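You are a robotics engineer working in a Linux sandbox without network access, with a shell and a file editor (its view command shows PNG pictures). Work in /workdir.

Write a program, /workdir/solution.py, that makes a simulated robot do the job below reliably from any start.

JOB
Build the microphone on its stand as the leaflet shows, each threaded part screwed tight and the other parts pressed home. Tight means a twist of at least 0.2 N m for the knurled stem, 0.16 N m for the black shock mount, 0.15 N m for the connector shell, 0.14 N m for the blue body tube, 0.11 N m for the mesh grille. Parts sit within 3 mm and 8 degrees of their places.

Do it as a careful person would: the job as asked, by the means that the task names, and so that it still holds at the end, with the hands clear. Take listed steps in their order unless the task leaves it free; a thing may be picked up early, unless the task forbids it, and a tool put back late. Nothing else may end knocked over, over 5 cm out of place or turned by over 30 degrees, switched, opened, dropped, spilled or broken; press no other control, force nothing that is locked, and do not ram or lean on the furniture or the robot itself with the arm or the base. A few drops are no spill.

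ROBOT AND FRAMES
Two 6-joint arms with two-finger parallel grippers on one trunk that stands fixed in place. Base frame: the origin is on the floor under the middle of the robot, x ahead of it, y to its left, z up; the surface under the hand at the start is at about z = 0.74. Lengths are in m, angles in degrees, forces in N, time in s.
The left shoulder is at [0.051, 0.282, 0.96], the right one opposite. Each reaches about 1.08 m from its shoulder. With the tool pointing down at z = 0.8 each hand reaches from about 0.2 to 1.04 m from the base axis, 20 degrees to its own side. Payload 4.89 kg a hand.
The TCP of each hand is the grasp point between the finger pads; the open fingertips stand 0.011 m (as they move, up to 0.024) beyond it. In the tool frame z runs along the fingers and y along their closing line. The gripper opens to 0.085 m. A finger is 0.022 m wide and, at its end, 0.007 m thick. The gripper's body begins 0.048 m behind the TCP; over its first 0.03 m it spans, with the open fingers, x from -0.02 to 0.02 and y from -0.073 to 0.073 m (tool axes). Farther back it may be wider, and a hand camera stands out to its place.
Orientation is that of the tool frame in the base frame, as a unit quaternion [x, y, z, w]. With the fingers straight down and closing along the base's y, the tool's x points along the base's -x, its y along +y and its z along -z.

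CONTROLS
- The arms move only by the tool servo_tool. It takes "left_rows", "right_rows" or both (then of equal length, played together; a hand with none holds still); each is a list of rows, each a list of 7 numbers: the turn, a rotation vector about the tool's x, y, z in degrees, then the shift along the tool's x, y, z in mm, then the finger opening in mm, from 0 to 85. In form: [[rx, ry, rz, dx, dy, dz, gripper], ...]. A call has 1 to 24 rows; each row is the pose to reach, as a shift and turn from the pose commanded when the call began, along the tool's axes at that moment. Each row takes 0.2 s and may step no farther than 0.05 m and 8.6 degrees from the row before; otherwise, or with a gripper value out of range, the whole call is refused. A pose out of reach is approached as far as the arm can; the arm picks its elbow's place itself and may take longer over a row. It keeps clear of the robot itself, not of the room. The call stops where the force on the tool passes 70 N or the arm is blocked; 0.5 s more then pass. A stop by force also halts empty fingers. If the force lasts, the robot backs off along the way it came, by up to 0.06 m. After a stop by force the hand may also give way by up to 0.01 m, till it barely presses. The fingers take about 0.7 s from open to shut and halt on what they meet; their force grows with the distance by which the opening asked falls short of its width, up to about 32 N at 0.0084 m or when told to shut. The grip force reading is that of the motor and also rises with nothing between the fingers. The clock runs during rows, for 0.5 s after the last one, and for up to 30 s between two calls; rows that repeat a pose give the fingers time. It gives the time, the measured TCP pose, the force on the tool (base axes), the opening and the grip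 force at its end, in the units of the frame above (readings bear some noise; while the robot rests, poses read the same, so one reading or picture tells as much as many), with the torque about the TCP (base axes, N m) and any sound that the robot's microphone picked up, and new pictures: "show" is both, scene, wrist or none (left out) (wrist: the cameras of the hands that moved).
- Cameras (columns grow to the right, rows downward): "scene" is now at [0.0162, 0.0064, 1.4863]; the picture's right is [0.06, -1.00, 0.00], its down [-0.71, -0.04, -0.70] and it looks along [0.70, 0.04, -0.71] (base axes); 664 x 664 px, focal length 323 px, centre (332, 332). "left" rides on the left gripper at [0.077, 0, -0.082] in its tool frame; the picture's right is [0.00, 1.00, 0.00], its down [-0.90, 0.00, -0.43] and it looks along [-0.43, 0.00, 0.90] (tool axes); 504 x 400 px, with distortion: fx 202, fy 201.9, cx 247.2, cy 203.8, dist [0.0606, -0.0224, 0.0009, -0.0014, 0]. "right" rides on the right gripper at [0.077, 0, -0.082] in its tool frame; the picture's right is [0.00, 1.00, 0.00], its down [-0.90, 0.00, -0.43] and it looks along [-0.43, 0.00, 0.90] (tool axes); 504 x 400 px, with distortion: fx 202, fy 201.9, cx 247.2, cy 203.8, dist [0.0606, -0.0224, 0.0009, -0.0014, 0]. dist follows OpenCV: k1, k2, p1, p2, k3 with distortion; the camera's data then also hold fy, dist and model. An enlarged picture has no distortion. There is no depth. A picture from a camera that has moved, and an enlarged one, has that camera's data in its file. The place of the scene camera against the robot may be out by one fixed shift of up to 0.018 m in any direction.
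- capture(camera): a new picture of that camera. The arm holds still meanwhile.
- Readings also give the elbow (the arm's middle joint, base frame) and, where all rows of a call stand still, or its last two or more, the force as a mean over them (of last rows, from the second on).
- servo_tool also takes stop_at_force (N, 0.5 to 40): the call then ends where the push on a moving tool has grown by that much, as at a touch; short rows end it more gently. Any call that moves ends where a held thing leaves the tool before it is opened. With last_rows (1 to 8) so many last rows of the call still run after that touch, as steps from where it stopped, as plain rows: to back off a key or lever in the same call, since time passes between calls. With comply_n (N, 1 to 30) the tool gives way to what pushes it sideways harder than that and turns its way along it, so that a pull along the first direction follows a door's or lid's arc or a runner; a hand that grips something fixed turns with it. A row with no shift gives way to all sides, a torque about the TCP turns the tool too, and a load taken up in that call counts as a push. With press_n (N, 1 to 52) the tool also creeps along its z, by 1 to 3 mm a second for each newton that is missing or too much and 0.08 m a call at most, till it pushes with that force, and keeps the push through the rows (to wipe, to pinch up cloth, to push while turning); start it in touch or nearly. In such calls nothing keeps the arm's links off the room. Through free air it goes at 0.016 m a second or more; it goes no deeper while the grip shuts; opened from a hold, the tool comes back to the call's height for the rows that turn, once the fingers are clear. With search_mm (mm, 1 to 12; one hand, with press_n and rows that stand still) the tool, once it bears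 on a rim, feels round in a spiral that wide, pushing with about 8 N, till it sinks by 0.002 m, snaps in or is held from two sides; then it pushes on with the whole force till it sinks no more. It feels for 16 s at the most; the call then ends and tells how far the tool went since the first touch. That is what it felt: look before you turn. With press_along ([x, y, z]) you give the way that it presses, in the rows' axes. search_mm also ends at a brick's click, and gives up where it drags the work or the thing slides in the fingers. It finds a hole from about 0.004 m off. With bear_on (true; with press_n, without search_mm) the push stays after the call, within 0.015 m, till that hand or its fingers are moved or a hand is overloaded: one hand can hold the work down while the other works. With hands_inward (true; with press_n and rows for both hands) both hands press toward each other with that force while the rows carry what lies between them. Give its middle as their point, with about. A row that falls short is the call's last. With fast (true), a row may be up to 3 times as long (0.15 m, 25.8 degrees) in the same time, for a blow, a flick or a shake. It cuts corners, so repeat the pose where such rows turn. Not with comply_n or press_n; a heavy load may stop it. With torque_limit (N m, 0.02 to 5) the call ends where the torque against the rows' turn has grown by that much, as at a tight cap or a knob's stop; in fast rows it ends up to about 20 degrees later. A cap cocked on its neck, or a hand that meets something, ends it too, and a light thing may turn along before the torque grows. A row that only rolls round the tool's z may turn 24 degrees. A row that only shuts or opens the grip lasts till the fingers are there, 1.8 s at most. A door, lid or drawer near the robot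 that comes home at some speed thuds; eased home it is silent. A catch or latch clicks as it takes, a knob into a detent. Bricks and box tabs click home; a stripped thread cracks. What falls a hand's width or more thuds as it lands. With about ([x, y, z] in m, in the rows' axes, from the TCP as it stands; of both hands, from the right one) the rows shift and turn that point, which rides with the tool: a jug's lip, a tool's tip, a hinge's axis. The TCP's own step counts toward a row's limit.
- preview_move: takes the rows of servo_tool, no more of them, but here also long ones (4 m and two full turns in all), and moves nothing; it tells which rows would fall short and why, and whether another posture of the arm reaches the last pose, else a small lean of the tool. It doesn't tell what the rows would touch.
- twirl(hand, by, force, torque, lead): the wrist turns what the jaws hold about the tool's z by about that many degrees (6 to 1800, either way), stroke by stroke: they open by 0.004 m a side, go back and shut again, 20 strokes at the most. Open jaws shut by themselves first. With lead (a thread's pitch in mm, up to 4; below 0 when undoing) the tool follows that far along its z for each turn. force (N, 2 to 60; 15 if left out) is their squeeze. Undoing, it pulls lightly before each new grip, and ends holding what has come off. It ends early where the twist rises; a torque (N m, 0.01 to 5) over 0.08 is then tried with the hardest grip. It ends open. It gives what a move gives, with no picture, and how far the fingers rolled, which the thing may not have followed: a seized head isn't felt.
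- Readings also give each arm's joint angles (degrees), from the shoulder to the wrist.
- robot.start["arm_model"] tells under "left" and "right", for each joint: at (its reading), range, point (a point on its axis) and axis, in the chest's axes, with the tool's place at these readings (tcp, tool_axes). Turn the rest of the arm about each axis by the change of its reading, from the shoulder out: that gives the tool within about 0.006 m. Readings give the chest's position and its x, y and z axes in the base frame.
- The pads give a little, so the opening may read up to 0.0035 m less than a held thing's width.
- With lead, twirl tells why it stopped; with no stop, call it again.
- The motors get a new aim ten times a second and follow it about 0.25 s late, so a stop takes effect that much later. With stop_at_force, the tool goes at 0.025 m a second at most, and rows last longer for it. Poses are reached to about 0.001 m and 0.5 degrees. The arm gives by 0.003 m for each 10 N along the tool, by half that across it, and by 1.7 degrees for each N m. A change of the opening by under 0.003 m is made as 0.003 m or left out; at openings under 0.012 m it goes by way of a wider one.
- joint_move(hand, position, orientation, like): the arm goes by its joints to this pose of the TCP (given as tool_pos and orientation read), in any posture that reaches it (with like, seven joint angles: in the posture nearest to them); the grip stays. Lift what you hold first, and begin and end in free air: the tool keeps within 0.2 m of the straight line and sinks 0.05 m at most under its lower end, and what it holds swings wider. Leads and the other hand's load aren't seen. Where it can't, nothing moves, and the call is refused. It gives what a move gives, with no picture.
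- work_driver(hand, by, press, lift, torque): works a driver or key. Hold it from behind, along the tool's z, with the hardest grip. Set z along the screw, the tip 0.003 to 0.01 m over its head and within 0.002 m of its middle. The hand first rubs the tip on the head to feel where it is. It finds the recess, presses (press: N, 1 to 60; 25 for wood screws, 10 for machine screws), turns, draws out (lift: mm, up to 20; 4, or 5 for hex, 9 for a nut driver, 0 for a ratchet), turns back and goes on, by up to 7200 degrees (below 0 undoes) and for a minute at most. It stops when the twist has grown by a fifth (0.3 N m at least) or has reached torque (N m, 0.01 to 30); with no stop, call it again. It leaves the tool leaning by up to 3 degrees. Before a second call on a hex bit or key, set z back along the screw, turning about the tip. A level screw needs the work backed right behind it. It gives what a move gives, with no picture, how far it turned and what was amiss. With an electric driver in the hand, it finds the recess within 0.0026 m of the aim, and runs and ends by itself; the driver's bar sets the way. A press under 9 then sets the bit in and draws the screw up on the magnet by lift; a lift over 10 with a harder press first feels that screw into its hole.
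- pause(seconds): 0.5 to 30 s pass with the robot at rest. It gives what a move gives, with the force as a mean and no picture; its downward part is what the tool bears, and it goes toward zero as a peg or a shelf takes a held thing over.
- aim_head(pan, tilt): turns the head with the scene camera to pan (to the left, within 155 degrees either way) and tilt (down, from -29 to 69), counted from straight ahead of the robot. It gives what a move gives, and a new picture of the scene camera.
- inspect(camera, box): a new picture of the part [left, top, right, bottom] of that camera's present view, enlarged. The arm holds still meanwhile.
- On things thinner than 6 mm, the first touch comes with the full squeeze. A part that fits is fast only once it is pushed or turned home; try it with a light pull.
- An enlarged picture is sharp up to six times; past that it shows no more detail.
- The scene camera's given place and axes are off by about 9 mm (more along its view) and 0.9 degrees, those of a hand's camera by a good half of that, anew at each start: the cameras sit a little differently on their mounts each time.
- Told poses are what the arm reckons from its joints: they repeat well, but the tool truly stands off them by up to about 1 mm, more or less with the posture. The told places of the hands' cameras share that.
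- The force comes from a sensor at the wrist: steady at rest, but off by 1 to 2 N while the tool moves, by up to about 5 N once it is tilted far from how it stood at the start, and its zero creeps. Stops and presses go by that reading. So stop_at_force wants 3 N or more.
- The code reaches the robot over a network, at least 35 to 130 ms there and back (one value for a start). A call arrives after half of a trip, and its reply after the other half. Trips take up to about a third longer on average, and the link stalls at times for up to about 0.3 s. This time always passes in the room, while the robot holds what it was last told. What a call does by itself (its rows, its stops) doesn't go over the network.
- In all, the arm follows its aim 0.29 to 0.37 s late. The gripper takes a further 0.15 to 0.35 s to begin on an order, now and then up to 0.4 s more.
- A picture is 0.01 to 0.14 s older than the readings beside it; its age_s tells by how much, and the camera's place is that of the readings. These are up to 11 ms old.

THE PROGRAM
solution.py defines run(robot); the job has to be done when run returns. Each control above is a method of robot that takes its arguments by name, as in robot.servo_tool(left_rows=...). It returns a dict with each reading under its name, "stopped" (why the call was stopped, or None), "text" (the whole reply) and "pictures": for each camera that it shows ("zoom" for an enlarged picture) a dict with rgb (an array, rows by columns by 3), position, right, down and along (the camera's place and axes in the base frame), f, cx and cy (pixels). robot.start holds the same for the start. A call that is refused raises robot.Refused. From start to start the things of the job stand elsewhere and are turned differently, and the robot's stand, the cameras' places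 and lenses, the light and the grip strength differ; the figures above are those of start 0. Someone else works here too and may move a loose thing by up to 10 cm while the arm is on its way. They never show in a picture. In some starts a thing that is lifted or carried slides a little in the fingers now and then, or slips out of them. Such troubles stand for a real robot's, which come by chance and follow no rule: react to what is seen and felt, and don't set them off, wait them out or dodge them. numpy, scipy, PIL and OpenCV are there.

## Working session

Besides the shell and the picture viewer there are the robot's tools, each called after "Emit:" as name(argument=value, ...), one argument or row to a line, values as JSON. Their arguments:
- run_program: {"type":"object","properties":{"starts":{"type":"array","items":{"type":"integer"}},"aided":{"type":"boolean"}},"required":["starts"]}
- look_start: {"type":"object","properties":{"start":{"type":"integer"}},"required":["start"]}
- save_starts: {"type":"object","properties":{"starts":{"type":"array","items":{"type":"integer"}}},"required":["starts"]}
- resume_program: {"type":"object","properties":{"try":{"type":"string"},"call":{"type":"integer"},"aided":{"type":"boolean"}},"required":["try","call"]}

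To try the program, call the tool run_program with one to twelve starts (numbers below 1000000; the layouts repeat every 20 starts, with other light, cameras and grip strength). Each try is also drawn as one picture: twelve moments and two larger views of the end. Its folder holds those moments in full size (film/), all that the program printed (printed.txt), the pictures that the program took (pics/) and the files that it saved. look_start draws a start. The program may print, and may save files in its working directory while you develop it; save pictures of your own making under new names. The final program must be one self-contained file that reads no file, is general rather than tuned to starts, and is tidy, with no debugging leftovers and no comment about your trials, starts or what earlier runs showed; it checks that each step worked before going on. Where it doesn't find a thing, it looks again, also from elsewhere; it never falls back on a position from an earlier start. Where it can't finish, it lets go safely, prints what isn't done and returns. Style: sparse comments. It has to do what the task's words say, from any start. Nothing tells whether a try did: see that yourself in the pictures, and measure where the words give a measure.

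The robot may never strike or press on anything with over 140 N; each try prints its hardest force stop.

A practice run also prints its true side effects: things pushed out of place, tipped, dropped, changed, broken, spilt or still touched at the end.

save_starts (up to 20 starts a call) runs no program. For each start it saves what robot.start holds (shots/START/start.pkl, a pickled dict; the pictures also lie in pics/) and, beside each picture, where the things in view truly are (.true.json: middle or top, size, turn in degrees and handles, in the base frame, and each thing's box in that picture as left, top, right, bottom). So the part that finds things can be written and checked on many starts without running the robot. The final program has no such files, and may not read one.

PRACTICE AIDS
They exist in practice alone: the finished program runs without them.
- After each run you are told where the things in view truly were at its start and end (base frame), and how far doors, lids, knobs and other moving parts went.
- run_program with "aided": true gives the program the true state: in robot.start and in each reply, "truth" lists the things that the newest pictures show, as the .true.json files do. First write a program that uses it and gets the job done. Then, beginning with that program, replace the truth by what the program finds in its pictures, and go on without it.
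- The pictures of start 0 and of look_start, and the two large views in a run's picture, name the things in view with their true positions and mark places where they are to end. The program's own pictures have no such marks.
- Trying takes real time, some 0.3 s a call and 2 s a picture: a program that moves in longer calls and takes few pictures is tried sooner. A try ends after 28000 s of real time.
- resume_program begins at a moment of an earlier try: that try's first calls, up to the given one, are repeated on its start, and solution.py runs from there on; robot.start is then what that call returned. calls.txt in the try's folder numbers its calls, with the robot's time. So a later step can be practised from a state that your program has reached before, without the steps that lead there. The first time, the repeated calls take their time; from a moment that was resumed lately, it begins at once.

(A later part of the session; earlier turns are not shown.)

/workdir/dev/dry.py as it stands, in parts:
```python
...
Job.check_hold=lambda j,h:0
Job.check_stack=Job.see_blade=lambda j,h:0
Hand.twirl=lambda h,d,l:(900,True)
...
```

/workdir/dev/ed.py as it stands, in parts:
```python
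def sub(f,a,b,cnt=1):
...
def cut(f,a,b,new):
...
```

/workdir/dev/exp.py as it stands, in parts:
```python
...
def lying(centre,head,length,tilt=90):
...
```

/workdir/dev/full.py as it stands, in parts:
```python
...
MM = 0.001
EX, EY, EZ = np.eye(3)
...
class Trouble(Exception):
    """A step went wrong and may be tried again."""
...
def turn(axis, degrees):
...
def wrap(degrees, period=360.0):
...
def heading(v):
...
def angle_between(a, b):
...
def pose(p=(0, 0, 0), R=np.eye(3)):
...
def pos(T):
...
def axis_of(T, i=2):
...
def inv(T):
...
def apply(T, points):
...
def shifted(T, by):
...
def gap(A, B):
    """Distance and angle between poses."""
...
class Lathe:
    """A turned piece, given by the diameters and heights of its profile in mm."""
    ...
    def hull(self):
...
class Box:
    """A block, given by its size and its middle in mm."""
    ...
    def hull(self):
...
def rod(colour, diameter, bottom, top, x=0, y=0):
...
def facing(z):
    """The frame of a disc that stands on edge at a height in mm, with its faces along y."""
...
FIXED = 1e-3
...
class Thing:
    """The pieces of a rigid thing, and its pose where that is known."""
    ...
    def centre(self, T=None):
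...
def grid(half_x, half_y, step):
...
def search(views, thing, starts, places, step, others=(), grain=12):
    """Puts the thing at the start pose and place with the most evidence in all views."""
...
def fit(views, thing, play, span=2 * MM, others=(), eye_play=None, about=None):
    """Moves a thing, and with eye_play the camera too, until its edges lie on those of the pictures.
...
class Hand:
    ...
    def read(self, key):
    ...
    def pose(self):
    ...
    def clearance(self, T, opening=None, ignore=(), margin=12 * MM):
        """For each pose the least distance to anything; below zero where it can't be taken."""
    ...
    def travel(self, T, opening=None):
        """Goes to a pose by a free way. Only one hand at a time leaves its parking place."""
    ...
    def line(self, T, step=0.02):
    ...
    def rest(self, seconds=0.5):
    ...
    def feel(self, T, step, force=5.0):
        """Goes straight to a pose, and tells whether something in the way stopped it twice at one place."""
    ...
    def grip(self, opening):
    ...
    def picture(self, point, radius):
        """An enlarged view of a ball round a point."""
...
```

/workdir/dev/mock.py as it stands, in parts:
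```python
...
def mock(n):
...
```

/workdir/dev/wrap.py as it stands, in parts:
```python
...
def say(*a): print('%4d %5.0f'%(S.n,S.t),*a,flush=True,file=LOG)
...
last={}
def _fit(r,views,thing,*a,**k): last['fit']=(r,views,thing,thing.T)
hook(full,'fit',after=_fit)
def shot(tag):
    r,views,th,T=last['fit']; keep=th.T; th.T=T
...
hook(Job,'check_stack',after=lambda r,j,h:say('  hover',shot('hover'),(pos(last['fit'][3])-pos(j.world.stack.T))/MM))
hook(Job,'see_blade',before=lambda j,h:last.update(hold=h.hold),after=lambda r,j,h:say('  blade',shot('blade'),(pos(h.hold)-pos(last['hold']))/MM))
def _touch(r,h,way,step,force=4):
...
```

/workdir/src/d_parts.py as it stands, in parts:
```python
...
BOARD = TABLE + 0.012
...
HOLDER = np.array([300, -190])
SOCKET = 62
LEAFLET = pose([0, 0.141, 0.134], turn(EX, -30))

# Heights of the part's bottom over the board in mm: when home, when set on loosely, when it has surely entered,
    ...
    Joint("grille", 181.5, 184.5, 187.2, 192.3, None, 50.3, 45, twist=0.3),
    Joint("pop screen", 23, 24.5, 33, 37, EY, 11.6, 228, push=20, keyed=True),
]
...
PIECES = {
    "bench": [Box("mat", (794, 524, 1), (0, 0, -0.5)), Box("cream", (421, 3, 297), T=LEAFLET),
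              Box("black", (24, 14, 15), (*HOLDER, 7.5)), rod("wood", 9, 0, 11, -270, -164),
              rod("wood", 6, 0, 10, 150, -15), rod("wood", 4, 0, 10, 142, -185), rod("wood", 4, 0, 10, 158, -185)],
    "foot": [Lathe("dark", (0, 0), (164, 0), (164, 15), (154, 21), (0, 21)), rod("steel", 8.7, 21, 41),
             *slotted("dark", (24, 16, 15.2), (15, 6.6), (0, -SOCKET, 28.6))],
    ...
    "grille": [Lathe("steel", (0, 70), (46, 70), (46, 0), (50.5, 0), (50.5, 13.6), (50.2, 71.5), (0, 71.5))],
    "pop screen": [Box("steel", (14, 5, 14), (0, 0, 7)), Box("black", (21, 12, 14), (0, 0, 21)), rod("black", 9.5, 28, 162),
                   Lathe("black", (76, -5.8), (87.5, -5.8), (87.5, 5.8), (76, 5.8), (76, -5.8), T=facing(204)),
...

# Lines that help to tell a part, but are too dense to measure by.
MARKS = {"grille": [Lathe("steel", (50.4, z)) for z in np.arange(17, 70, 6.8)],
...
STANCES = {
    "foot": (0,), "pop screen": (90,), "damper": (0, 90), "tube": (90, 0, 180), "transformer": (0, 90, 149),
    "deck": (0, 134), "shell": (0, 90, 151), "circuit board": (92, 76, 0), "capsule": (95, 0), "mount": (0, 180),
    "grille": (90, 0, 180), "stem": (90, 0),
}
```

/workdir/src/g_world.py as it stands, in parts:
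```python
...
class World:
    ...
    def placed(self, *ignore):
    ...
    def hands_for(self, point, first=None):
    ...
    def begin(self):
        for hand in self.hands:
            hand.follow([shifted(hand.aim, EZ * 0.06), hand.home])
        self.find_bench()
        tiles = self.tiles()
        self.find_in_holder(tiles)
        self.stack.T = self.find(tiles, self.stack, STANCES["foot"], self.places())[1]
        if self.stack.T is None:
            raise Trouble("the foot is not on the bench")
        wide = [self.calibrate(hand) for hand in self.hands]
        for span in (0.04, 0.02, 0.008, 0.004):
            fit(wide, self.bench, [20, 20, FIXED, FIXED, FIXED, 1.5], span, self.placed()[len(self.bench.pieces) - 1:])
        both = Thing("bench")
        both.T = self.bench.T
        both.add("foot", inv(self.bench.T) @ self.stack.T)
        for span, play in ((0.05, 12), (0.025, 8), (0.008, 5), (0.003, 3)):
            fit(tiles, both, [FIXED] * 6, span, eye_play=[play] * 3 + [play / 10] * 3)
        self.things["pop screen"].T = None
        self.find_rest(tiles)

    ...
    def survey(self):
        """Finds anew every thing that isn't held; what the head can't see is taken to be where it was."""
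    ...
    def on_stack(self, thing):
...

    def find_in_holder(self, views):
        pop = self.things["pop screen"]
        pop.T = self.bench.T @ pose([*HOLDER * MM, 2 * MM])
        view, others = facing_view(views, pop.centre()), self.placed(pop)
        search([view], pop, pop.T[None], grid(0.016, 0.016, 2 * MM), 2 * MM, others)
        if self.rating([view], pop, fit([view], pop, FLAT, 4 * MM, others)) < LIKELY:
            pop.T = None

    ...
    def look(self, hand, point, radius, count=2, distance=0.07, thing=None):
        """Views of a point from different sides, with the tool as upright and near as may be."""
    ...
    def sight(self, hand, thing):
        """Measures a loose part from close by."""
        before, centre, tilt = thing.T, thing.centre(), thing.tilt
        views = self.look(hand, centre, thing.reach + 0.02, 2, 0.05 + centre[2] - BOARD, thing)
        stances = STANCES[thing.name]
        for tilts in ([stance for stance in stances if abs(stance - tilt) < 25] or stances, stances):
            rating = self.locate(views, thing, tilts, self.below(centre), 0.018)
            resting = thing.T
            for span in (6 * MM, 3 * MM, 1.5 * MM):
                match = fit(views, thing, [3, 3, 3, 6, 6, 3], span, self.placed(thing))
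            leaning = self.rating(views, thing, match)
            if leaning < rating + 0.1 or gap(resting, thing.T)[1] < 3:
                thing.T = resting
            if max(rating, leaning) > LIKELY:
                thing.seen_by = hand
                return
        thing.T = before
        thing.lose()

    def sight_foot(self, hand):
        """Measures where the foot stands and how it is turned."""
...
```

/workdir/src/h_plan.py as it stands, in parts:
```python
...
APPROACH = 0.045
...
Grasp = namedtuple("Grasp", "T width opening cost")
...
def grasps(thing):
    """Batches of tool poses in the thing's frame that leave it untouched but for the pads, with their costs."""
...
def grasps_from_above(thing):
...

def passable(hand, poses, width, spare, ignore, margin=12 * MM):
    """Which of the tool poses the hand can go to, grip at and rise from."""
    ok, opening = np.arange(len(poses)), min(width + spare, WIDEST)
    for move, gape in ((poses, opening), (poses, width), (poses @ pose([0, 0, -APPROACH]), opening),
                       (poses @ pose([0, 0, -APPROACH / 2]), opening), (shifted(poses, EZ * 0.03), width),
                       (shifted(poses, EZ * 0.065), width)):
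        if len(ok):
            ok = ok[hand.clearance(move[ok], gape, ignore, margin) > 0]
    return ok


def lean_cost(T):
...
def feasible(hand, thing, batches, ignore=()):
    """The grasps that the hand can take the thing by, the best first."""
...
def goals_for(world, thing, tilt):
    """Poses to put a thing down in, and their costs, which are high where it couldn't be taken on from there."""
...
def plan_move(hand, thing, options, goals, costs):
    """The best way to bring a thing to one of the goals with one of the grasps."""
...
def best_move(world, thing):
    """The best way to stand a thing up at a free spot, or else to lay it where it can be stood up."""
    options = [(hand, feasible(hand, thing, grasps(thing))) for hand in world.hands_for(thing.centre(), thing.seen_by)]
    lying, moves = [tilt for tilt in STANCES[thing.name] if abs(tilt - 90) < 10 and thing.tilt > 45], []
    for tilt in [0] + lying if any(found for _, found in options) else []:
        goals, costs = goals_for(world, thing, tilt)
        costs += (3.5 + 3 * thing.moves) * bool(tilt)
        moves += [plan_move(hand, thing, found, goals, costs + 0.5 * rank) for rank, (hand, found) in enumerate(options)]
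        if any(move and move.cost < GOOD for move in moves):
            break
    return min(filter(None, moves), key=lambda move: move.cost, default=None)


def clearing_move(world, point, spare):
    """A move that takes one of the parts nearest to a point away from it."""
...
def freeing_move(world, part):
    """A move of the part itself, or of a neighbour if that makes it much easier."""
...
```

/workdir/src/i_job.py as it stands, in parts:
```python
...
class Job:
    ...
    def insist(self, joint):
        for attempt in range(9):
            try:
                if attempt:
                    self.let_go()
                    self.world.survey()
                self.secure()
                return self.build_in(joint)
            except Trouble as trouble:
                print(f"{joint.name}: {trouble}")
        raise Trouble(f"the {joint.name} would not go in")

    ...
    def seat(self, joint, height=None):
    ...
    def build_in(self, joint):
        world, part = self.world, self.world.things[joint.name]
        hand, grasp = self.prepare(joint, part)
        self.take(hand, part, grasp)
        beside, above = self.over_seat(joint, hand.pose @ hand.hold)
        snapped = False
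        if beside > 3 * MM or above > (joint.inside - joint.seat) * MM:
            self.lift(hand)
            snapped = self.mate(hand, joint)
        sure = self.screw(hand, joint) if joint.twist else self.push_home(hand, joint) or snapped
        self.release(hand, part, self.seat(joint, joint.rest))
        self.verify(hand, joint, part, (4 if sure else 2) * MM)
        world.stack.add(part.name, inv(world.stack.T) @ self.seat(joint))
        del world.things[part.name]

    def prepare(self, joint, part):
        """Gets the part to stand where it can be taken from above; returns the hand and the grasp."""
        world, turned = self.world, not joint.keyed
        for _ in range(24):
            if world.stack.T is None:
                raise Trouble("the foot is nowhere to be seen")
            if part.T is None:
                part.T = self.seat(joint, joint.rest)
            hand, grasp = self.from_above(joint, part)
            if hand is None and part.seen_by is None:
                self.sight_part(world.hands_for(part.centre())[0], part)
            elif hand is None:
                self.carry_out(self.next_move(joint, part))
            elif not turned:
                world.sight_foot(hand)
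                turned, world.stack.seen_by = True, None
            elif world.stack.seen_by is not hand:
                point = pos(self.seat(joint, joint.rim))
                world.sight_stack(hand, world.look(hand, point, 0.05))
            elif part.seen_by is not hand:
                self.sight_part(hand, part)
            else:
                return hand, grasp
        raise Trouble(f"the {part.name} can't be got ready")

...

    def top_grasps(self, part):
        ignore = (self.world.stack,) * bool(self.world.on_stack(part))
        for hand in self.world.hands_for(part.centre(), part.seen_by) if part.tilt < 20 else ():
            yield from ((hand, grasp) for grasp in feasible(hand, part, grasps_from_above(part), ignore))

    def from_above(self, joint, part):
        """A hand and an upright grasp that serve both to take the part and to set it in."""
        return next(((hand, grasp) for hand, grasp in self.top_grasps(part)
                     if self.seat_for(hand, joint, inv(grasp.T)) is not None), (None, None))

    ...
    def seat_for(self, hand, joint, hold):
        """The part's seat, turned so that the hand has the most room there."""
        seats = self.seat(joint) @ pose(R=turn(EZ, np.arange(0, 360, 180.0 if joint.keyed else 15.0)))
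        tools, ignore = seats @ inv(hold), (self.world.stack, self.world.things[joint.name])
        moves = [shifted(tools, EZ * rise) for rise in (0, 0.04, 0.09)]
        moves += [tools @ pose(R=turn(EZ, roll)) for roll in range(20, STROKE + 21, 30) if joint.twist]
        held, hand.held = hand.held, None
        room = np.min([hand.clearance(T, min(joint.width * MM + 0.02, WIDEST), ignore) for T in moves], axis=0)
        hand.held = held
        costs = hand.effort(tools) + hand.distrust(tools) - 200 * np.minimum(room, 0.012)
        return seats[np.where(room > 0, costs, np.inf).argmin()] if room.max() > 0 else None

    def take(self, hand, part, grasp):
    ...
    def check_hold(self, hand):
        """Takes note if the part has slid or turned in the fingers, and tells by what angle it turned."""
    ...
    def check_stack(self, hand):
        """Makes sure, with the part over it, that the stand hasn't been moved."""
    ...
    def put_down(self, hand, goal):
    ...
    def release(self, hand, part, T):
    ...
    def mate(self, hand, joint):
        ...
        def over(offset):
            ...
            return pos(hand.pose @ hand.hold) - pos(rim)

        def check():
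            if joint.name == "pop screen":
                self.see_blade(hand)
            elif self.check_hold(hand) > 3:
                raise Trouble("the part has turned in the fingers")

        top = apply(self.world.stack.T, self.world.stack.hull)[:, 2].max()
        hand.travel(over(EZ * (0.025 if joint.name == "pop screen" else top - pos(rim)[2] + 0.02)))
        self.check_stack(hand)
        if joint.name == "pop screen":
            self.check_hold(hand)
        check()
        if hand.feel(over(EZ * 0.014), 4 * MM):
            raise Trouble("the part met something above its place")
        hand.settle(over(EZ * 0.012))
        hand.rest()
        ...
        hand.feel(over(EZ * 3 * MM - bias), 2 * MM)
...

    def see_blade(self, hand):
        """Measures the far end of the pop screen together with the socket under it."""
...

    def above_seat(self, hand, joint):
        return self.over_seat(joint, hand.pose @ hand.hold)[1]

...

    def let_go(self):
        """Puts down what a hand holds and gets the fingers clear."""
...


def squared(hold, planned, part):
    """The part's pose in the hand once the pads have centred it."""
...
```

View /workdir/runs/052_start18/film.png

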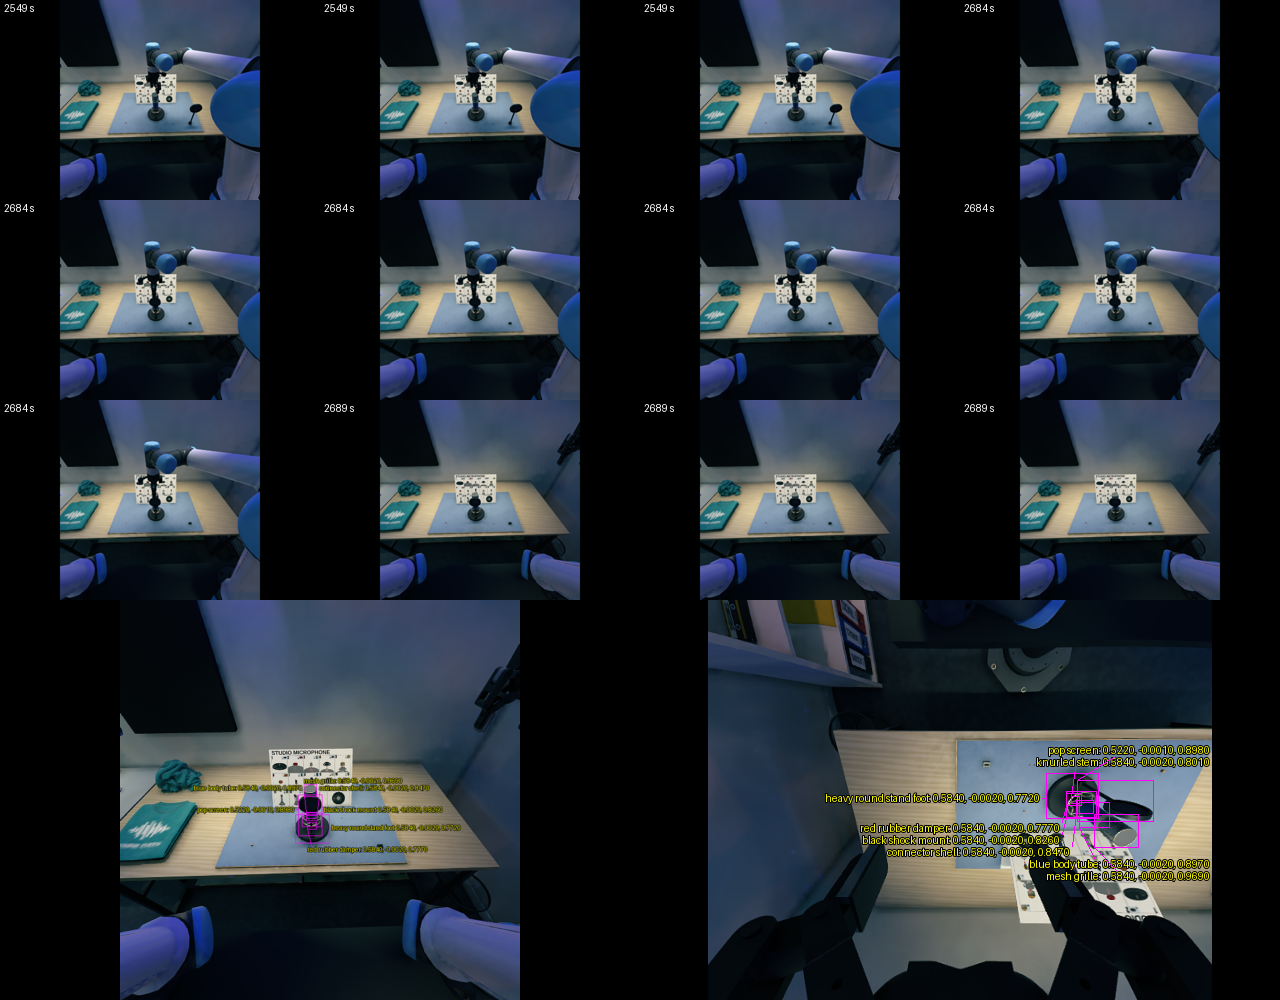

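```bash
cd /workdir/runs; cat 052_start18/printed.txt | cut -c1-600; python ../dev/mont.py 052_start18/o1213_stack.jpg 052_start18/o1236_blade.jpg 052_start18/o1260_blade.jpg -c 1 -o /tmp/m0.png; python - <<'EOF'
from PIL import Image
a=Image.open('/workdir/runs/052_start18/o1213_stack.jpg'); b=Image.open('/workdir/runs/052_start18/o1236_blade.jpg'); c=Image.open('/workdir/runs/052_start18/o1260_blade.jpg')
W=Image.new('RGB',(1008,800)); W.paste(a,(0,0)); W.paste(b,(0,400)); W.paste(c,(504,400)); W.save('/tmp/m.png')
EOF
```

```text
left: [] 1274 calls
```

View /tmp/m.png

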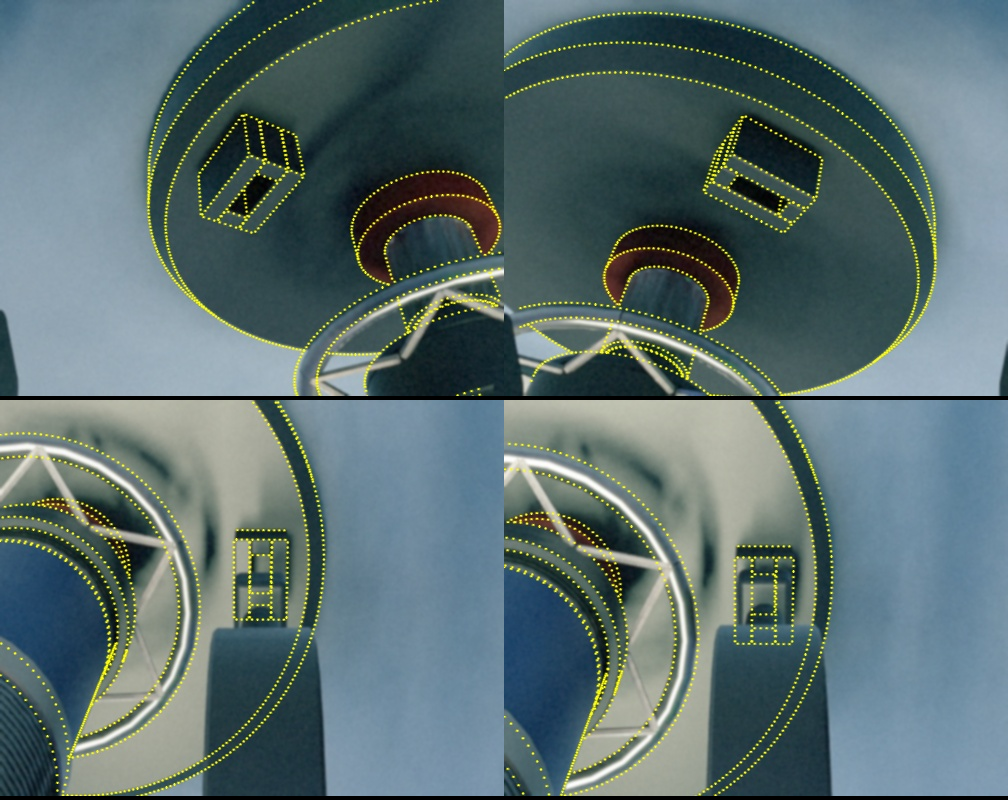

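```bash
cd /workdir/dev; OMP_NUM_THREADS=1 python - <<'EOF'
from mock import *
for n in range(20):
    W,T=mock(n); f=inv(W.bench.T)@W.stack.T
    print(n,'bench',pos(W.bench.T)[:2],'%.0f'%heading(axis_of(W.bench.T,0)),'foot local',pos(f)[:2],'yaw base %.0f'%heading(axis_of(W.stack.T,0)))
EOF
cd ../runs; grep -h "slipped\|thud" 04*/log.txt 050*/log.txt | cut -c1-150; for r in 04[1-5]* 050*; do [ -f $r/log.txt ] && echo $r $(grep -c took $r/log.txt) $(grep -c "!!.*slipped" $r/log.txt); done
```

```text
0 bench [0.718 0.035] -91 foot local [ 0.025 -0.093] yaw base -5
1 bench [ 0.625 -0.018] -92 foot local [-0.015 -0.112] yaw base -91
2 bench [0.638 0.009] -94 foot local [ 0.017 -0.151] yaw base 83
3 bench [0.702 0.049] -90 foot local [-0.021 -0.192] yaw base -9
4 bench [ 0.857 -0.022] -89 foot local [-0.    -0.075] yaw base -89
5 bench [0.568 0.028] -92 foot local [ 0.001 -0.075] yaw base -92
6 bench [ 0.61  -0.112] -91 foot local [ 0.    -0.075] yaw base -91
7 bench [ 0.528 -0.068] -87 foot local [ 0.048 -0.139] yaw base 147
8 bench [ 0.528 -0.162] -87 foot local [-0.009 -0.134] yaw base 72
9 bench [0.698 0.04 ] -90 foot local [-0.    -0.075] yaw base -90
10 bench [ 0.657 -0.013] -89 foot local [-0.002 -0.163] yaw base 109
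11 bench [ 0.548 -0.16 ] -90 foot local [-0.025 -0.057] yaw base 94
12 bench [ 0.704 -0.047] -90 foot local [-0.    -0.075] yaw base -90
13 bench [0.666 0.036] -90 foot local [-0.012 -0.052] yaw base -108
14 bench [ 0.676 -0.107] -90 foot local [ 0.013 -0.187] yaw base 95
15 bench [0.557 0.04 ] -89 foot local [ 0.001 -0.075] yaw base -89
16 bench [ 0.573 -0.048] -92 foot local [-0.024 -0.17 ] yaw base -2
17 bench [ 0.558 -0.063] -90 foot local [ 0.052 -0.197] yaw base -179
18 bench [ 0.659 -0.002] -90 foot local [-0.    -0.075] yaw base -90
19 bench [ 0.648 -0.01 ] -90 foot local [-0.08  -0.041] yaw base -174
  84   190  . servo  ['heard: thud, thud']  z24.0 F [0.7, -0.1, 0.2] tz 0.02 j6 -43.0 w38.1
 164   327 !! in touch the stem slipped out of the fingers ['touch', 'servo', 'fail']
 159   337 !! in build_in the stem slipped out of the fingers ['build_in', 'mate', 'travel', 'follow', 'servo', 'fail']
 334   738 !! in touch the mount slipped out of the fingers ['touch', 'servo', 'fail']
 367   790 !! in build_in the mount slipped out of the fingers ['build_in', 'mate', 'travel', 'follow', 'servo', 'fail']
 583  1306 !! in touch the transformer slipped out of the fingers ['touch', 'servo', 'fail']
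  74   187  . servo  ['heard: thud']  z26.5 F [-0.5, -1.4, -0.2] tz -0.03 j6 -115.1 w27.6
041_start0 18 0
041_start18 3 0
041_start5 18 0
041_start7 109 0
043_start25 0 0
043_start45 0 0
043_start5 0 0
045_start0 11 0
045_start18 10 1
045_start3 10 1
045_start5 11 0
050_start0 19 3
050_start18 18 0
050_start3 6 0
050_start5 20 0
```

```bash
cd /workdir/dev; python - <<'EOF'
from ed import *
f='src/d_parts.py'
sub(f,'23, 24.5, 33, 37, EY','23, 24.5, 32, 35.7, EY')
cut(f,'    "pop screen": [Box("steel"','# Lines that help','''    "blade": [Box("steel", (14, 5, 14), (0, 0, 7)), Box("black", (21, 12, 14), (0, 0, 21)), rod("black", 9.5, 28, 162)],
}
PIECES[POP] = PIECES["blade"] + [Lathe("black", (76, -5.8), (87.5, -5.8), (87.5, 5.8), (76, 5.8), (76, -5.8), T=facing(204)),
                                 Lathe("black", (0, 0), (76, 0), T=facing(204))]

''')
sub(f,'SOCKET = 62\n','SOCKET = 62\nPOP = "pop screen"\n')
import re
for g in ('d_parts','g_world','h_plan','i_job'):
    s=open('/workdir/src/%s.py'%g).read()
    s=s.replace('"pop screen"','POP').replace('POP = POP','POP = "pop screen"'); open('/workdir/src/%s.py'%g,'w').write(s)
f='src/h_plan.py'
sub(f,'POP: [(EY, 11.6, (238,))]','POP: [(EX, 9.5, (115, 140))]')
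sub(f,'''def passable(''','''def seating_grasps(thing):
    """The grasps by which a part can go straight to its seat. The pop screen can't stand, so it may also be lying."""
    if thing.tilt < 20:
        return grasps_from_above(thing)
    batches = grasps(thing) if thing.name == POP else []
    return [(T[ok], width, costs[ok] + lean_cost(T[ok])) for T, width, costs in batches
            for ok in [(angle_between(axis_of(T), -EZ) < 65) & (axis_of(T, 0)[:, 2] < 0)]]


def passable(''')
sub(f,'''    for tilt in [0] + lying if any''','''    for tilt in [0] * (thing.name != POP) + lying if any''')
f='src/g_world.py'
sub(f,"views = self.look(hand, centre, thing.reach + 0.02, 2, 0.05 + centre[2] - BOARD, thing)","views = self.look(hand, centre, thing.reach + 0.02, 2, max(thing.reach, 0.05) + centre[2] - BOARD, thing)")
f='src/i_job.py'
sub(f,"self.let_go()\n                    self.world.survey()","self.let_go(keep=POP)\n                    self.world.survey()")
sub(f,'''        hand, grasp = self.prepare(joint, part)
        self.take(hand, part, grasp)
''','''        if hand := next((hand for hand in world.hands if hand.held is part), None):
            world.sight_foot(hand.other)
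        else:
            hand, grasp = self.prepare(joint, part)
            self.take(hand, part, grasp)
''')
sub(f,'''            if world.stack.T is None:
                raise Trouble("the foot is nowhere to be seen")
''','')
sub(f,'''        world, part = self.world, self.world.things[joint.name]
''','''        world, part = self.world, self.world.things[joint.name]
        if world.stack.T is None:
            raise Trouble("the foot is nowhere to be seen")
''')
cut(f,"    def top_grasps","    def from_above",'''    def top_grasps(self, part):
        ignore = (self.world.stack,) * bool(self.world.on_stack(part))
        for hand in self.world.hands_for(part.centre(), part.seen_by):
            yield from ((hand, grasp) for grasp in feasible(hand, part, seating_grasps(part), ignore))

''')
sub(f,'''        elif part.name == POP:
            move = clearing_move(world, pos(part.T), part)
        move = move or (freeing_move(world, part) if part.name != POP else None)
        if move is None:
''','''        move = move or freeing_move(world, part)
        if move is None:
''')
sub(f,"tools, ignore = seats @ inv(hold), (self.world.stack, self.world.things[joint.name])","tools, ignore = seats @ inv(hold), (self.world.things[joint.name], self.world.stack)[:1 + (joint.name != POP)]")
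sub(f,'''            if joint.name == POP:
                self.see_blade(hand)
            elif self.check_hold(hand) > 3:
''','''            if self.check_hold(hand) > (12 if joint.name == POP else 3):
''')
cut(f,"        top = apply(self.world.stack.T","        if hand.feel(over(EZ * 0.014)",'''        if joint.name == POP:
            self.see_blade(hand, over(EZ * 0.025), -axis_of(self.world.stack.T, 1))
            hand.travel(over(EZ * 0.025))
        else:
            hand.travel(over(EZ * (BOARD + self.world.stack.hull[:, 2].max() - pos(rim)[2] + 0.02)))
            self.check_stack(hand)
            check()
''')
sub(f,"(12 if joint.name == POP else 3)","3")
cut(f,"    def see_blade","    def above_seat",'''    def see_blade(self, hand, T, outward):
        """Measures the far end of the pop screen against the foot, from a pose beside it."""
        poses = shifted(T, 0.075 * turn(EZ, np.array([0, 40, -40, 80, -80])) @ outward)
        hand.travel(poses[np.minimum(hand.clearance(poses), 0.015).argmax()])
        self.check_stack(hand)
        self.check_hold(hand)
        stack, held = self.world.stack, hand.pose @ hand.hold
        blade, foot = Thing("blade"), Thing("foot")
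        others, shifts = stack.placed()[len(foot.pieces):] + hand.held.placed(held)[len(blade.pieces):], []
        for thing, start, point, radius, play in ((blade, held, pos(held) + EZ * 0.02, 0.03, 6),
                                                  (foot, stack.T, pos(stack.T) + 0.05 * outward, 0.07, 2)):
            views = [hand.picture(point, radius)]
            search(views, thing, start[None], grid(play * MM, play * MM, MM), MM, others, grain=50)
            for span in (2 * MM, MM):
                match = fit(views, thing, [play, play] + [FIXED] * 4, span, others)[0]
            shifts.append((pos(thing.T) - pos(start)) * (match > 0.3))
        hand.hold = inv(hand.pose) @ shifted(held, shifts[0] - shifts[1])

''')
cut(f,"    def let_go","def squared",'''    def let_go(self, keep=None):
        """Puts down what a hand holds and gets the fingers clear."""
        for hand in self.world.hands:
            if hand.held is None:
                if gap(hand.aim, hand.home)[0] > 0.01 and hand.clearance(hand.aim[None])[0] < 0.01:
                    hand.grip(hand.width + 0.008)
                    hand.feel(hand.aim @ pose([0, 0, -APPROACH]), 4 * MM, 10)
            elif hand.feel(shifted(hand.aim, EZ * 0.03), 3 * MM, 12):
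                self.release(hand, hand.held, hand.pose @ hand.hold)
            elif hand.held.name != keep:
                self.put_down(hand, self.resting_place(hand))

    def resting_place(self, hand):
        part, grasp = hand.held, Grasp(inv(hand.hold), hand.width, hand.width + 0.012, 0)
        if part.name == POP and angle_between(axis_of(grasp.T), -EZ) < 20:
            return self.world.holder()
        part.T, hand.held = hand.pose @ hand.hold, None
        moves = [plan_move(hand, part, [grasp], *goals_for(self.world, part, tilt))
                 for tilt in [0] * (part.name != POP) + list(STANCES[part.name])]
        hand.held, part.T = part, None
        if not any(moves):
            raise Trouble(f"there is no place to put the {part.name} down")
        return next(filter(None, moves)).goal


''')
f='src/g_world.py'
sub(f,'''    def find_in_holder(self, views):
        pop = self.things[POP]
        pop.T = self.bench.T @ pose([*HOLDER * MM, 2 * MM])
''','''    def holder(self):
        return self.bench.T @ pose([*HOLDER * MM, 2 * MM])

    def find_in_holder(self, views):
        pop = self.things[POP]
        pop.T = self.holder()
''')
sub('dev/wrap.py',"""before=lambda j,h:last.update(hold=h.hold),after=lambda r,j,h:say('  blade',shot('blade'),(pos(h.hold)-pos(last['hold']))/MM))""","""after=lambda r,j,h,*a:say('  blade',(pos(h.hold)-pos(last['hold']))/MM))""")
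sub('dev/wrap.py',"""def _fit(r,views,thing,*a,**k): last['fit']=(r,views,thing,thing.T)""","""def _fit(r,views,thing,*a,**k):
    last['fit']=(r,views,thing,thing.T)
    if len(views)==1 and a[1:2]==(MM,) and a[0][0]>1: say('  ',thing.name,shot('blade'))""")
sub('dev/dry.py',"Job.check_stack=Job.see_blade=lambda j,h:0","Job.check_stack=lambda j,h:0")
EOF
cd ..; python build.py; sed -n '/def mate/,/def see_blade/p' src/i_job.py; grep -n "POP" src/*.py | cut -c1-160
```

```text
    def mate(self, hand, joint):
        """Brings the held part over its seat and feels for the way in: touch, rise, shift a little, touch again.

        Tells whether the part has snapped home already."""
        seat = self.seat_for(hand, joint, hand.hold)
        if seat is None:
            raise Trouble("the hand has no room over the stand")
        rim, depth = shifted(seat, EZ * (joint.rim - joint.seat) * MM), (joint.rim - joint.inside) * MM

        def over(offset):
            return shifted(rim @ inv(hand.hold), offset)

        def where():
            return pos(hand.pose @ hand.hold) - pos(rim)

        def check():
            if self.check_hold(hand) > 3:
                raise Trouble("the part has turned in the fingers")

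        if joint.name == POP:
            self.see_blade(hand, over(EZ * 0.025), -axis_of(self.world.stack.T, 1))
            hand.travel(over(EZ * 0.025))
        else:
            hand.travel(over(EZ * (BOARD + self.world.stack.hull[:, 2].max() - pos(rim)[2] + 0.02)))
            self.check_stack(hand)
            check()
        if hand.feel(over(EZ * 0.014), 4 * MM):
            raise Trouble("the part met something above its place")
        hand.settle(over(EZ * 0.012))
        hand.rest()
        bias, field = where() * [1, 1, 0], grid(4 * MM, 4 * MM, 0.1 * MM)
        belief = 1 / (1 + (norm(field) / (0.8 * MM)) ** 2) ** 2
        hand.feel(over(EZ * 3 * MM - bias), 2 * MM)
        for count in range(45):
            if where()[2] > (4.5 if count == 0 else 1.2) * MM:
                check()
            if where()[2] > 4.5 * MM:
                raise Trouble("the part met something above its place")
            guess = field[ndimage.gaussian_filter(belief.reshape(81, 81), 3).argmax()]
            T = over(guess - bias + EZ * (1.5 * MM + max(where()[2], 0) * (count > 0)))
            hand.servo([shifted(hand.aim, EZ * max(0, pos(T)[2] - pos(hand.aim)[2])),
                        shifted(T, np.array([1.5, -1.5, 1]) * MM), T])
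            hand.touch(-EZ * (where()[2] + depth + 1.5 * MM), 0.3 * MM, 3.5)
            landed = where()
            if landed[2] > -depth and joint.nudge and hand.press(joint.nudge * (1 + count / 40)):
                return True
            if where()[2] < -depth:
                check()
            if where()[2] < -depth:
                return False
            bias += (landed - guess) * [1, 1, 0] / (count + 2)
            away = norm((field - landed)[:, :2]) / MM
            belief *= 1 - 0.9 / (1 + np.exp(np.minimum((away - 0.4) / 0.05, 50)))
            if landed[2] < -2.2 * MM:
                belief *= 0.1 + np.exp(-(away / 0.7) ** 2)
        hand.fail("the part found no way in")

    def see_blade(self, hand, T, outward):
src/d_parts.py:8:POP = "pop screen"
src/d_parts.py:26:    Joint(POP, 23, 24.5, 32, 35.7, EY, 11.6, 228, push=20, keyed=True),
src/d_parts.py:66:PIECES[POP] = PIECES["blade"] + [Lathe("black", (76, -5.8), (87.5, -5.8), (87.5, 5.8), (76, 5.8), (76, -5.8), T=facing(204)),
src/d_parts.py:81:    "foot": (0,), POP: (90,), "damper": (0, 90), "tube": (90, 0, 180), "transformer": (0, 90, 149),
src/g_world.py:77:        self.things[POP].T = None
src/g_world.py:190:        if self.things[POP] in self.missing():
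src/g_world.py:206:        pop = self.things[POP]
src/h_plan.py:17:    POP: [(EX, 9.5, (115, 140))],
src/h_plan.py:56:    batches = grasps(thing) if thing.name == POP else []
src/h_plan.py:152:    for tilt in [0] * (thing.name != POP) + lying if any(found for _, found in options) else []:
src/h_plan.py:163:    loose = [thing for thing in world.known((spare, world.stack)) if thing.name != POP]
src/i_job.py:22:                    self.let_go(keep=POP)
src/i_job.py:39:        aside = -SOCKET if joint.name == POP else 0
src/i_job.py:91:        if self.world.on_stack(part) or (part.name == POP and part.tilt < 20):
src/i_job.py:138:        tools, ignore = seats @ inv(hold), (self.world.things[joint.name], self.world.stack)[:1 + (joint.name != POP)]
src/i_job.py:248:        if joint.name == POP:
src/i_job.py:376:        if part.name == POP and angle_between(axis_of(grasp.T), -EZ) < 20:
src/i_job.py:380:                 for tilt in [0] * (part.name != POP) + list(STANCES[part.name])]
```

```bash
cd /workdir; cat > solution.py <<'EOF'
import sys; sys.path.insert(0,'/workdir/dev'); import wrap
from full import *
_cs=Job.check_stack; done=[]
def cs(j,hand):
    if not done:
        done.append(1); hand.line(shifted(hand.aim,np.array([0.1,-0.18,0]))); p=hand.held; hand.held=None; p.hint=pos(hand.aim); hand.grip(0.03); hand.rest(2); raise Trouble('test drop')
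    _cs(j,hand)
Job.check_stack=cs
def run(robot): wrap.run(robot,resume=('050_start18','popscreen'),limit=3)
EOF
```

```text
(no output)
```

Emit:
resume_program(
  try="050_start18",
  call=1200,
  aided=true,
)

```text
start 18: the program crashed; ended at 2549 s after 0 calls; force stops 0; side effects: none; picture: runs/053_start18/film.png
truly, at the start (base frame, m): heavy round stand foot middle [0.584, -0.002, 0.772], turned -90.0 degrees; red rubber damper middle [0.401, -0.035, 0.757], turned 9.0 degrees; knurled stem middle [0.562, 0.279, 0.765], turned -149.0 degrees; black shock mount middle [0.478, 0.254, 0.767], turned -167.0 degrees; connector shell middle [0.496, 0.352, 0.774], turned 5.0 degrees; copper output transformer middle [0.61, 0.348, 0.764], turned 25.0 degrees; green circuit board middle [0.425, -0.35, 0.757], turned -72.0 degrees; blue body tube middle [0.578, -0.161, 0.776], turned 96.0 degrees; cream capsule deck middle [0.719, -0.333, 0.766], turned -37.0 degrees; gold microphone capsule middle [0.58, -0.308, 0.758], turned 107.0 degrees; mesh grille middle [0.632, -0.365, 0.777], turned -175.0 degrees; pop screen middle [0.467, -0.301, 0.878], turned -90.0 degrees; microphone work board middle [0.659, -0.002, 0.754], turned -90.0 degrees; microphone leaflet middle [0.82, -0.003, 0.885], turned -90.0 degrees
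truly, at the end (base frame, m): heavy round stand foot middle [0.584, -0.002, 0.772], turned -90.0 degrees; red rubber damper middle [0.584, -0.002, 0.777], turned -5.0 degrees; knurled stem middle [0.584, -0.002, 0.801], turned 81.0 degrees; black shock mount middle [0.584, -0.002, 0.826], turned -156.0 degrees; connector shell middle [0.584, -0.002, 0.847], turned 3.0 degrees; blue body tube middle [0.584, -0.002, 0.897], turned -149.0 degrees; mesh grille middle [0.584, -0.002, 0.969], turned -49.0 degrees; pop screen middle [0.467, -0.301, 0.878], turned -90.0 degrees; microphone leaflet middle [0.82, -0.003, 0.885], turned -90.0 degrees; microphone work board middle [0.659, -0.002, 0.754], turned -90.0 degrees
Traceback (most recent call last):
  File "solution.py", line 9, in run
    def run(robot): wrap.run(robot,resume=('050_start18','popscreen'),limit=3)
                    ^^^^^^^^
AttributeError: 'function' object has no attribute 'run'
```

```bash
cd /workdir/runs; cat 053_start18/log.txt | cut -c1-200
```

```text
(no output)
```

```bash
cd /workdir; sed -i 's/import wrap$/import wrap as WR/; s/: wrap.run/: WR.run/' solution.py; cat solution.py
```

```text
import sys; sys.path.insert(0,'/workdir/dev'); import wrap as WR
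from full import *
_cs=Job.check_stack; done=[]
def cs(j,hand):
    if not done:
        done.append(1); hand.line(shifted(hand.aim,np.array([0.1,-0.18,0]))); p=hand.held; hand.held=None; p.hint=pos(hand.aim); hand.grip(0.03); hand.rest(2); raise Trouble('test drop')
    _cs(j,hand)
Job.check_stack=cs
def run(robot): WR.run(robot,resume=('050_start18','popscreen'),limit=3)
```

Emit:
resume_program(
  try="050_start18",
  call=1200,
  aided=true,
)

```text
start 18: the program ran to its end; ended at 2934 s after 199 calls; force stops 0; side effects: studio mic screen is still touched; picture: runs/054_start18/film.png
truly, at the start (base frame, m): heavy round stand foot middle [0.584, -0.002, 0.772], turned -90.0 degrees; red rubber damper middle [0.401, -0.035, 0.757], turned 9.0 degrees; knurled stem middle [0.562, 0.279, 0.765], turned -149.0 degrees; black shock mount middle [0.478, 0.254, 0.767], turned -167.0 degrees; connector shell middle [0.496, 0.352, 0.774], turned 5.0 degrees; copper output transformer middle [0.61, 0.348, 0.764], turned 25.0 degrees; green circuit board middle [0.425, -0.35, 0.757], turned -72.0 degrees; blue body tube middle [0.578, -0.161, 0.776], turned 96.0 degrees; cream capsule deck middle [0.719, -0.333, 0.766], turned -37.0 degrees; gold microphone capsule middle [0.58, -0.308, 0.758], turned 107.0 degrees; mesh grille middle [0.632, -0.365, 0.777], turned -175.0 degrees; pop screen middle [0.467, -0.301, 0.878], turned -90.0 degrees; microphone work board middle [0.659, -0.002, 0.754], turned -90.0 degrees; microphone leaflet middle [0.82, -0.003, 0.885], turned -90.0 degrees
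truly, at the end (base frame, m): heavy round stand foot middle [0.584, -0.002, 0.772], turned -90.0 degrees; red rubber damper middle [0.584, -0.002, 0.777], turned -5.0 degrees; knurled stem middle [0.584, -0.002, 0.801], turned 81.0 degrees; black shock mount middle [0.584, -0.002, 0.826], turned -156.0 degrees; connector shell middle [0.584, -0.002, 0.847], turned 3.0 degrees; blue body tube middle [0.584, -0.002, 0.897], turned -149.0 degrees; mesh grille middle [0.584, -0.002, 0.969], turned -49.0 degrees; pop screen middle [0.394, -0.401, 1.345], turned 83.0 degrees; microphone work board middle [0.659, -0.002, 0.754], turned -90.0 degrees; microphone leaflet middle [0.82, -0.003, 0.885], turned -90.0 degrees
lf.home)
    ~~~~~~~~~~~^^^^^^^^^^^
  File "/workdir/dev/full.py", line 918, in travel
    self.other.park()
    ~~~~~~~~~~~~~~~^^
  File "/workdir/dev/full.py", line 914, in park
    self.travel(self.home)
    ~~~~~~~~~~~^^^^^^^^^^^
  File "/workdir/dev/full.py", line 918, in travel
    self.other.park()
    ~~~~~~~~~~~~~~~^^
  File "/workdir/dev/full.py", line 914, in park
    self.travel(self.home)
    ~~~~~~~~~~~^^^^^^^^^^^
  File "/workdir/dev/full.py", line 918, in travel
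    self.other.park()
    ~~~~~~~~~~~~~~~^^
  File "/workdir/dev/full.py", line 914, in park
    self.travel(self.home)
    ~~~~~~~~~~~^^^^^^^^^^^
  File "/workdir/dev/full.py", line 918, in travel
    self.other.park()
    ~~~~~~~~~~~~~~~^^
  File "/workdir/dev/full.py", line 914, in park
    self.travel(self.home)
    ~~~~~~~~~~~^^^^^^^^^^^
  File "/workdir/dev/full.py", line 918, in travel
    self.other.park()
    ~~~~~~~~~~~~~~~^^
  File "/workdir/dev/full.py", line 914, in park
    self.travel(self.home)
    ~~~~~~~~~~~^^^^^^^^^^^
  File "/workdir/dev/full.py", line 918, in travel
    self.other.park()
    ~~~~~~~~~~~~~~~^^
  File "/workdir/dev/full.py", line 914, in park
    self.travel(self.home)
    ~~~~~~~~~~~^^^^^^^^^^^
  File "/workdir/dev/full.py", line 918, in travel
    self.other.park()
    ~~~~~~~~~~~~~~~^^
  File "/workdir/dev/full.py", line 914, in park
    self.travel(self.home)
    ~~~~~~~~~~~^^^^^^^^^^^
  File "/workdir/dev/full.py", line 918, in travel
    self.other.park()
    ~~~~~~~~~~~~~~~^^
  File "/workdir/dev/full.py", line 914, in park
    self.travel(self.home)
    ~~~~~~~~~~~^^^^^^^^^^^
  File "/workdir/dev/full.py", line 918, in travel
    self.other.park()
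    ~~~~~~~~~~~~~~~^^
  File "/workdir/dev/full.py", line 914, in park
    self.travel(self.home)
    ~~~~~~~~~~~^^^^^^^^^^^
  File "/workdir/dev/full.py", line 918, in travel
    self.other.park()
    ~~~~~~~~~~~~~~~^^
  File "/workdir/dev/full.py", line 913, in park
    if gap(self.aim, self.home)[0] > 0.01:
       ~~~^^^^^^^^^^^^^^^^^^^^^
  File "/workdir/dev/full.py", line 104, in gap
    trace = np.sum(rot(A) * rot(B), axis=(-1, -2))
    return _wrapreduction(
        a, np.add, 'sum', axis, dtype, out,
        keepdims=keepdims, initial=initial, where=where
    )
RecursionError: maximum recursion depth exceeded
left: ['pop screen'] 1399 calls
```

```bash
cd /workdir/runs; cat 054_start18/log.txt | cut -c1-200
```

```text
1200     0 ===== pop screen cpu 0
1207  2561 stack right m[0.6  0.64] err [0.84 0.69] yaw -0.3
1207  2561 foot right err [0.84 0.69] yaw -0.3
1214  2579 stack right m[0.43 0.62] err [1.14 1.16] yaw -0.3
1221  2594 upright pop screen m[0.7  0.58] err [ 0.99  0.13 -0.46] tilt 0/0 yaw -0.1 over seat [305.71 -21.34]
1229  2605 took pop screen w11.6 f 37.8 marks 531 err [ 0.88  0.13 -0.46] tilt 0/0 yaw 0.2
1234  2617 !! in see_blade test drop ['see_blade', 'cs']
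1242  2621 surveyed; missing []
1250  2650 stack right m[0.66 0.63] err [0.88 0.89] yaw 0.5
1250  2650 foot right err [0.88 0.89] yaw 0.5
1257  2667 stack right m[0.51 0.46] err [0.94 1.3 ] yaw -0.3
1264  2680 sight right pop screen m[0.69 0.7 ] [1.11 1.11] err [ 0.87  0.18 -1.  ] tilt 90/90 yaw 0.6
1274  2700 took pop screen w9.9 f 37.9 marks 360 err [ 0.66 -0.04 -1.1 ] tilt 90/90 yaw 0.7
1279  2711   hover m[0.54] [0.68 0.21 0.  ]
1281  2713   hold 0.58/0.65 err [1.59 0.34 0.51] tilt 0/1 yaw 4.9
1283  2714    blade m[0.56]
1285  2715    foot m[0.51]
1285  2715   blade [ 1.58  0.34 -1.31]
1294  2727   hop [0.56 0.28 1.02] S [ 2.8 -1.7 -1.5]
1296  2731   hop [0.04 0.23 0.94] S [ 2.6 -1.7 -1. ]
1298  2736   hop [-0.04  0.58  1.02] S [ 2.3 -1.2 -1.1]
1300  2740   hop [-0.34 -0.62  0.82] S [ 2.7 -1.7 -1. ]
1302  2744   hop [-0.04 -0.32  0.92] S [ 2.2 -1.8 -1.1]
1304  2748   hop [-0.24  0.08  1.02] S [ 2.3 -1.1 -1.5]
1306  2753   hop [0.64 0.18 0.94] S [ 2.3 -1.8 -0.7]
1308  2757   hop [ 0.34 -1.17  0.94] S [ 2.5 -1.7 -1.4]
1310  2761   hop [-0.08 -0.62  0.79] S [ 2.3 -1.5 -1.4]
1312  2765   hop [-0.74  0.68  0.92] S [ 3.  -1.8 -1.5]
1314  2769   hop [-0.36 -0.52  0.74] S [ 2.8 -2.  -1.5]
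1316  2774   hop [ 0.04 -0.52  0.84] S [ 2.7 -1.4 -1.5]
1318  2778   hop [ 0.76 -0.77  0.92] S [ 2.6 -1.6 -1.2]
1320  2782   hop [-1.78  0.13  0.89] S [ 3.3 -1.8 -1.3]
1322  2785   hop [-1.88  0.13  0.89] S [ 2.4 -1.4 -1.2]
1324  2789   hop [-1.58  0.33  0.99] S [ 2.2 -1.8 -1.8]
1326  2793   hop [-1.44  0.33  0.92] S [ 2.4 -1.7 -1.9]
1328  2797   hop [-0.74 -0.12  1.02] S [ 2.4 -1.7 -2.4]
1330  2800   hop [-0.38  1.08  1.09] S [ 2.4 -1.8 -1.3]
1332  2804   hop [-0.06  0.93  1.04] S [ 2.7 -1.6 -1.2]
1334  2809   hop [0.36 0.38 0.92] S [ 2.3 -1.6 -1.3]
1336  2812   hop [ 0.02 -0.42  1.09] S [ 3.1 -1.3 -1.3]
1338  2816   hop [ 0.12 -0.12  0.99] S [ 2.2 -1.6 -1.2]
1340  2820   hop [ 0.34 -0.07  0.84] S [ 2.6 -1.9 -1.4]
1342  2825   hop [ 0.14 -0.17  1.04] S [ 3.1 -1.9 -1.4]
1344  2829   hop [-0.28  0.38  0.99] S [ 2.5 -2.2 -2. ]
1346  2833   hop [ 0.14 -0.17  0.84] S [ 2.4 -2.1 -1.5]
1348  2837   hop [0.16 0.18 1.12] S [ 3.1 -1.9 -2.2]
1350  2841   hop [-0.14 -0.07  0.82] S [ 2.5 -2.2 -1.5]
1352  2845   hop [0.46 0.03 0.82] S [ 2.6 -2.1 -1.5]
1354  2849   hop [-0.58  1.03  0.89] S [ 2.5 -1.5 -1.1]
1356  2853   hop [-0.28  1.23  0.99] S [ 2.3 -1.3 -1.6]
1358  2857   hop [-0.08  1.38  0.89] S [ 1.8 -1.8 -1.6]
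1360  2860   hop [0.72 0.48 0.99] S [ 2.1 -1.1 -1.5]
1362  2864   hop [ 0.22 -0.57  0.79] S [ 2.4 -1.9 -2. ]
1364  2868   hop [ 0.74 -0.17  1.04] S [ 2.2 -1.8 -1.7]
1366  2873   hop [-1.36 -1.07  1.14] S [ 2.5 -1.4 -1.2]
1368  2876   hop [0.64 0.93 0.94] S [ 1.5 -1.8 -1.8]
1370  2881   hop [-0.56 -0.97  0.94] S [ 2.5 -2.3 -1.9]
1372  2885   hop [1.44 0.23 0.94] S [ 2.5 -2.2 -1.3]
1374  2888   hop [-1.04 -0.22  0.92] S [ 3.  -1.9 -1.8]
1376  2893   hop [ 0.96 -0.32  0.92] S [ 1.8 -1.1 -1.2]
1378  2897   hop [-0.78 -1.22  0.69] S [ 2.1 -1.7 -2. ]
1380  2901   hop [-1.08 -1.37  0.79] S [ 2.8 -2.2 -1.7]
1382  2905   hop [-0.24 -1.22  0.92] S [ 2.3 -1.2 -0.8]
1382  2905 !! in build_in the part found no way in ['build_in', 'mate', 'fail']
1391  2913    pop screen lost
1391  2913 surveyed; missing []
1398  2930 stack left m[0.65 0.62] err [0.02 0.55] yaw -0.8
1398  2930 foot left err [0.02 0.55] yaw -0.8
1399  2934 end cpu 24
```

```bash
cd /workdir/runs/054_start18; ls *.jpg; python ../../dev/mont.py o1279_hover.jpg o1283_blade.jpg o1285_blade.jpg $(ls pics/*zoom.png | tail -11 | head -1) -c 2 -o /tmp/m.png; ls pics | tail -30 | tr '\n' ' '
```

```text
o1207_stack.jpg
o1214_stack.jpg
o1221_uppopscreen.jpg
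o1250_stack.jpg
o1257_stack.jpg
o1264_sightpopscreen.jpg
o1279_hover.jpg
o1283_blade.jpg
o1285_blade.jpg
o1398_stack.jpg
1333_zoom.json 1333_zoom.png 1343_zoom.json 1343_zoom.png 1348_zoom.json 1348_zoom.png 1350_zoom.json 1350_zoom.png 1352_zoom.json 1352_zoom.png 1354_zoom.json 1354_zoom.png 1456_scene.json 1456_scene.png 1457_zoom.json 1457_zoom.png 1458_zoom.json 1458_zoom.png 1459_zoom.json 1459_zoom.png 1460_zoom.json 1460_zoom.png 1461_zoom.json 1461_zoom.png 1462_zoom.json 1462_zoom.png 1465_zoom.json 1465_zoom.png 1469_zoom.json 1469_zoom.png 
```

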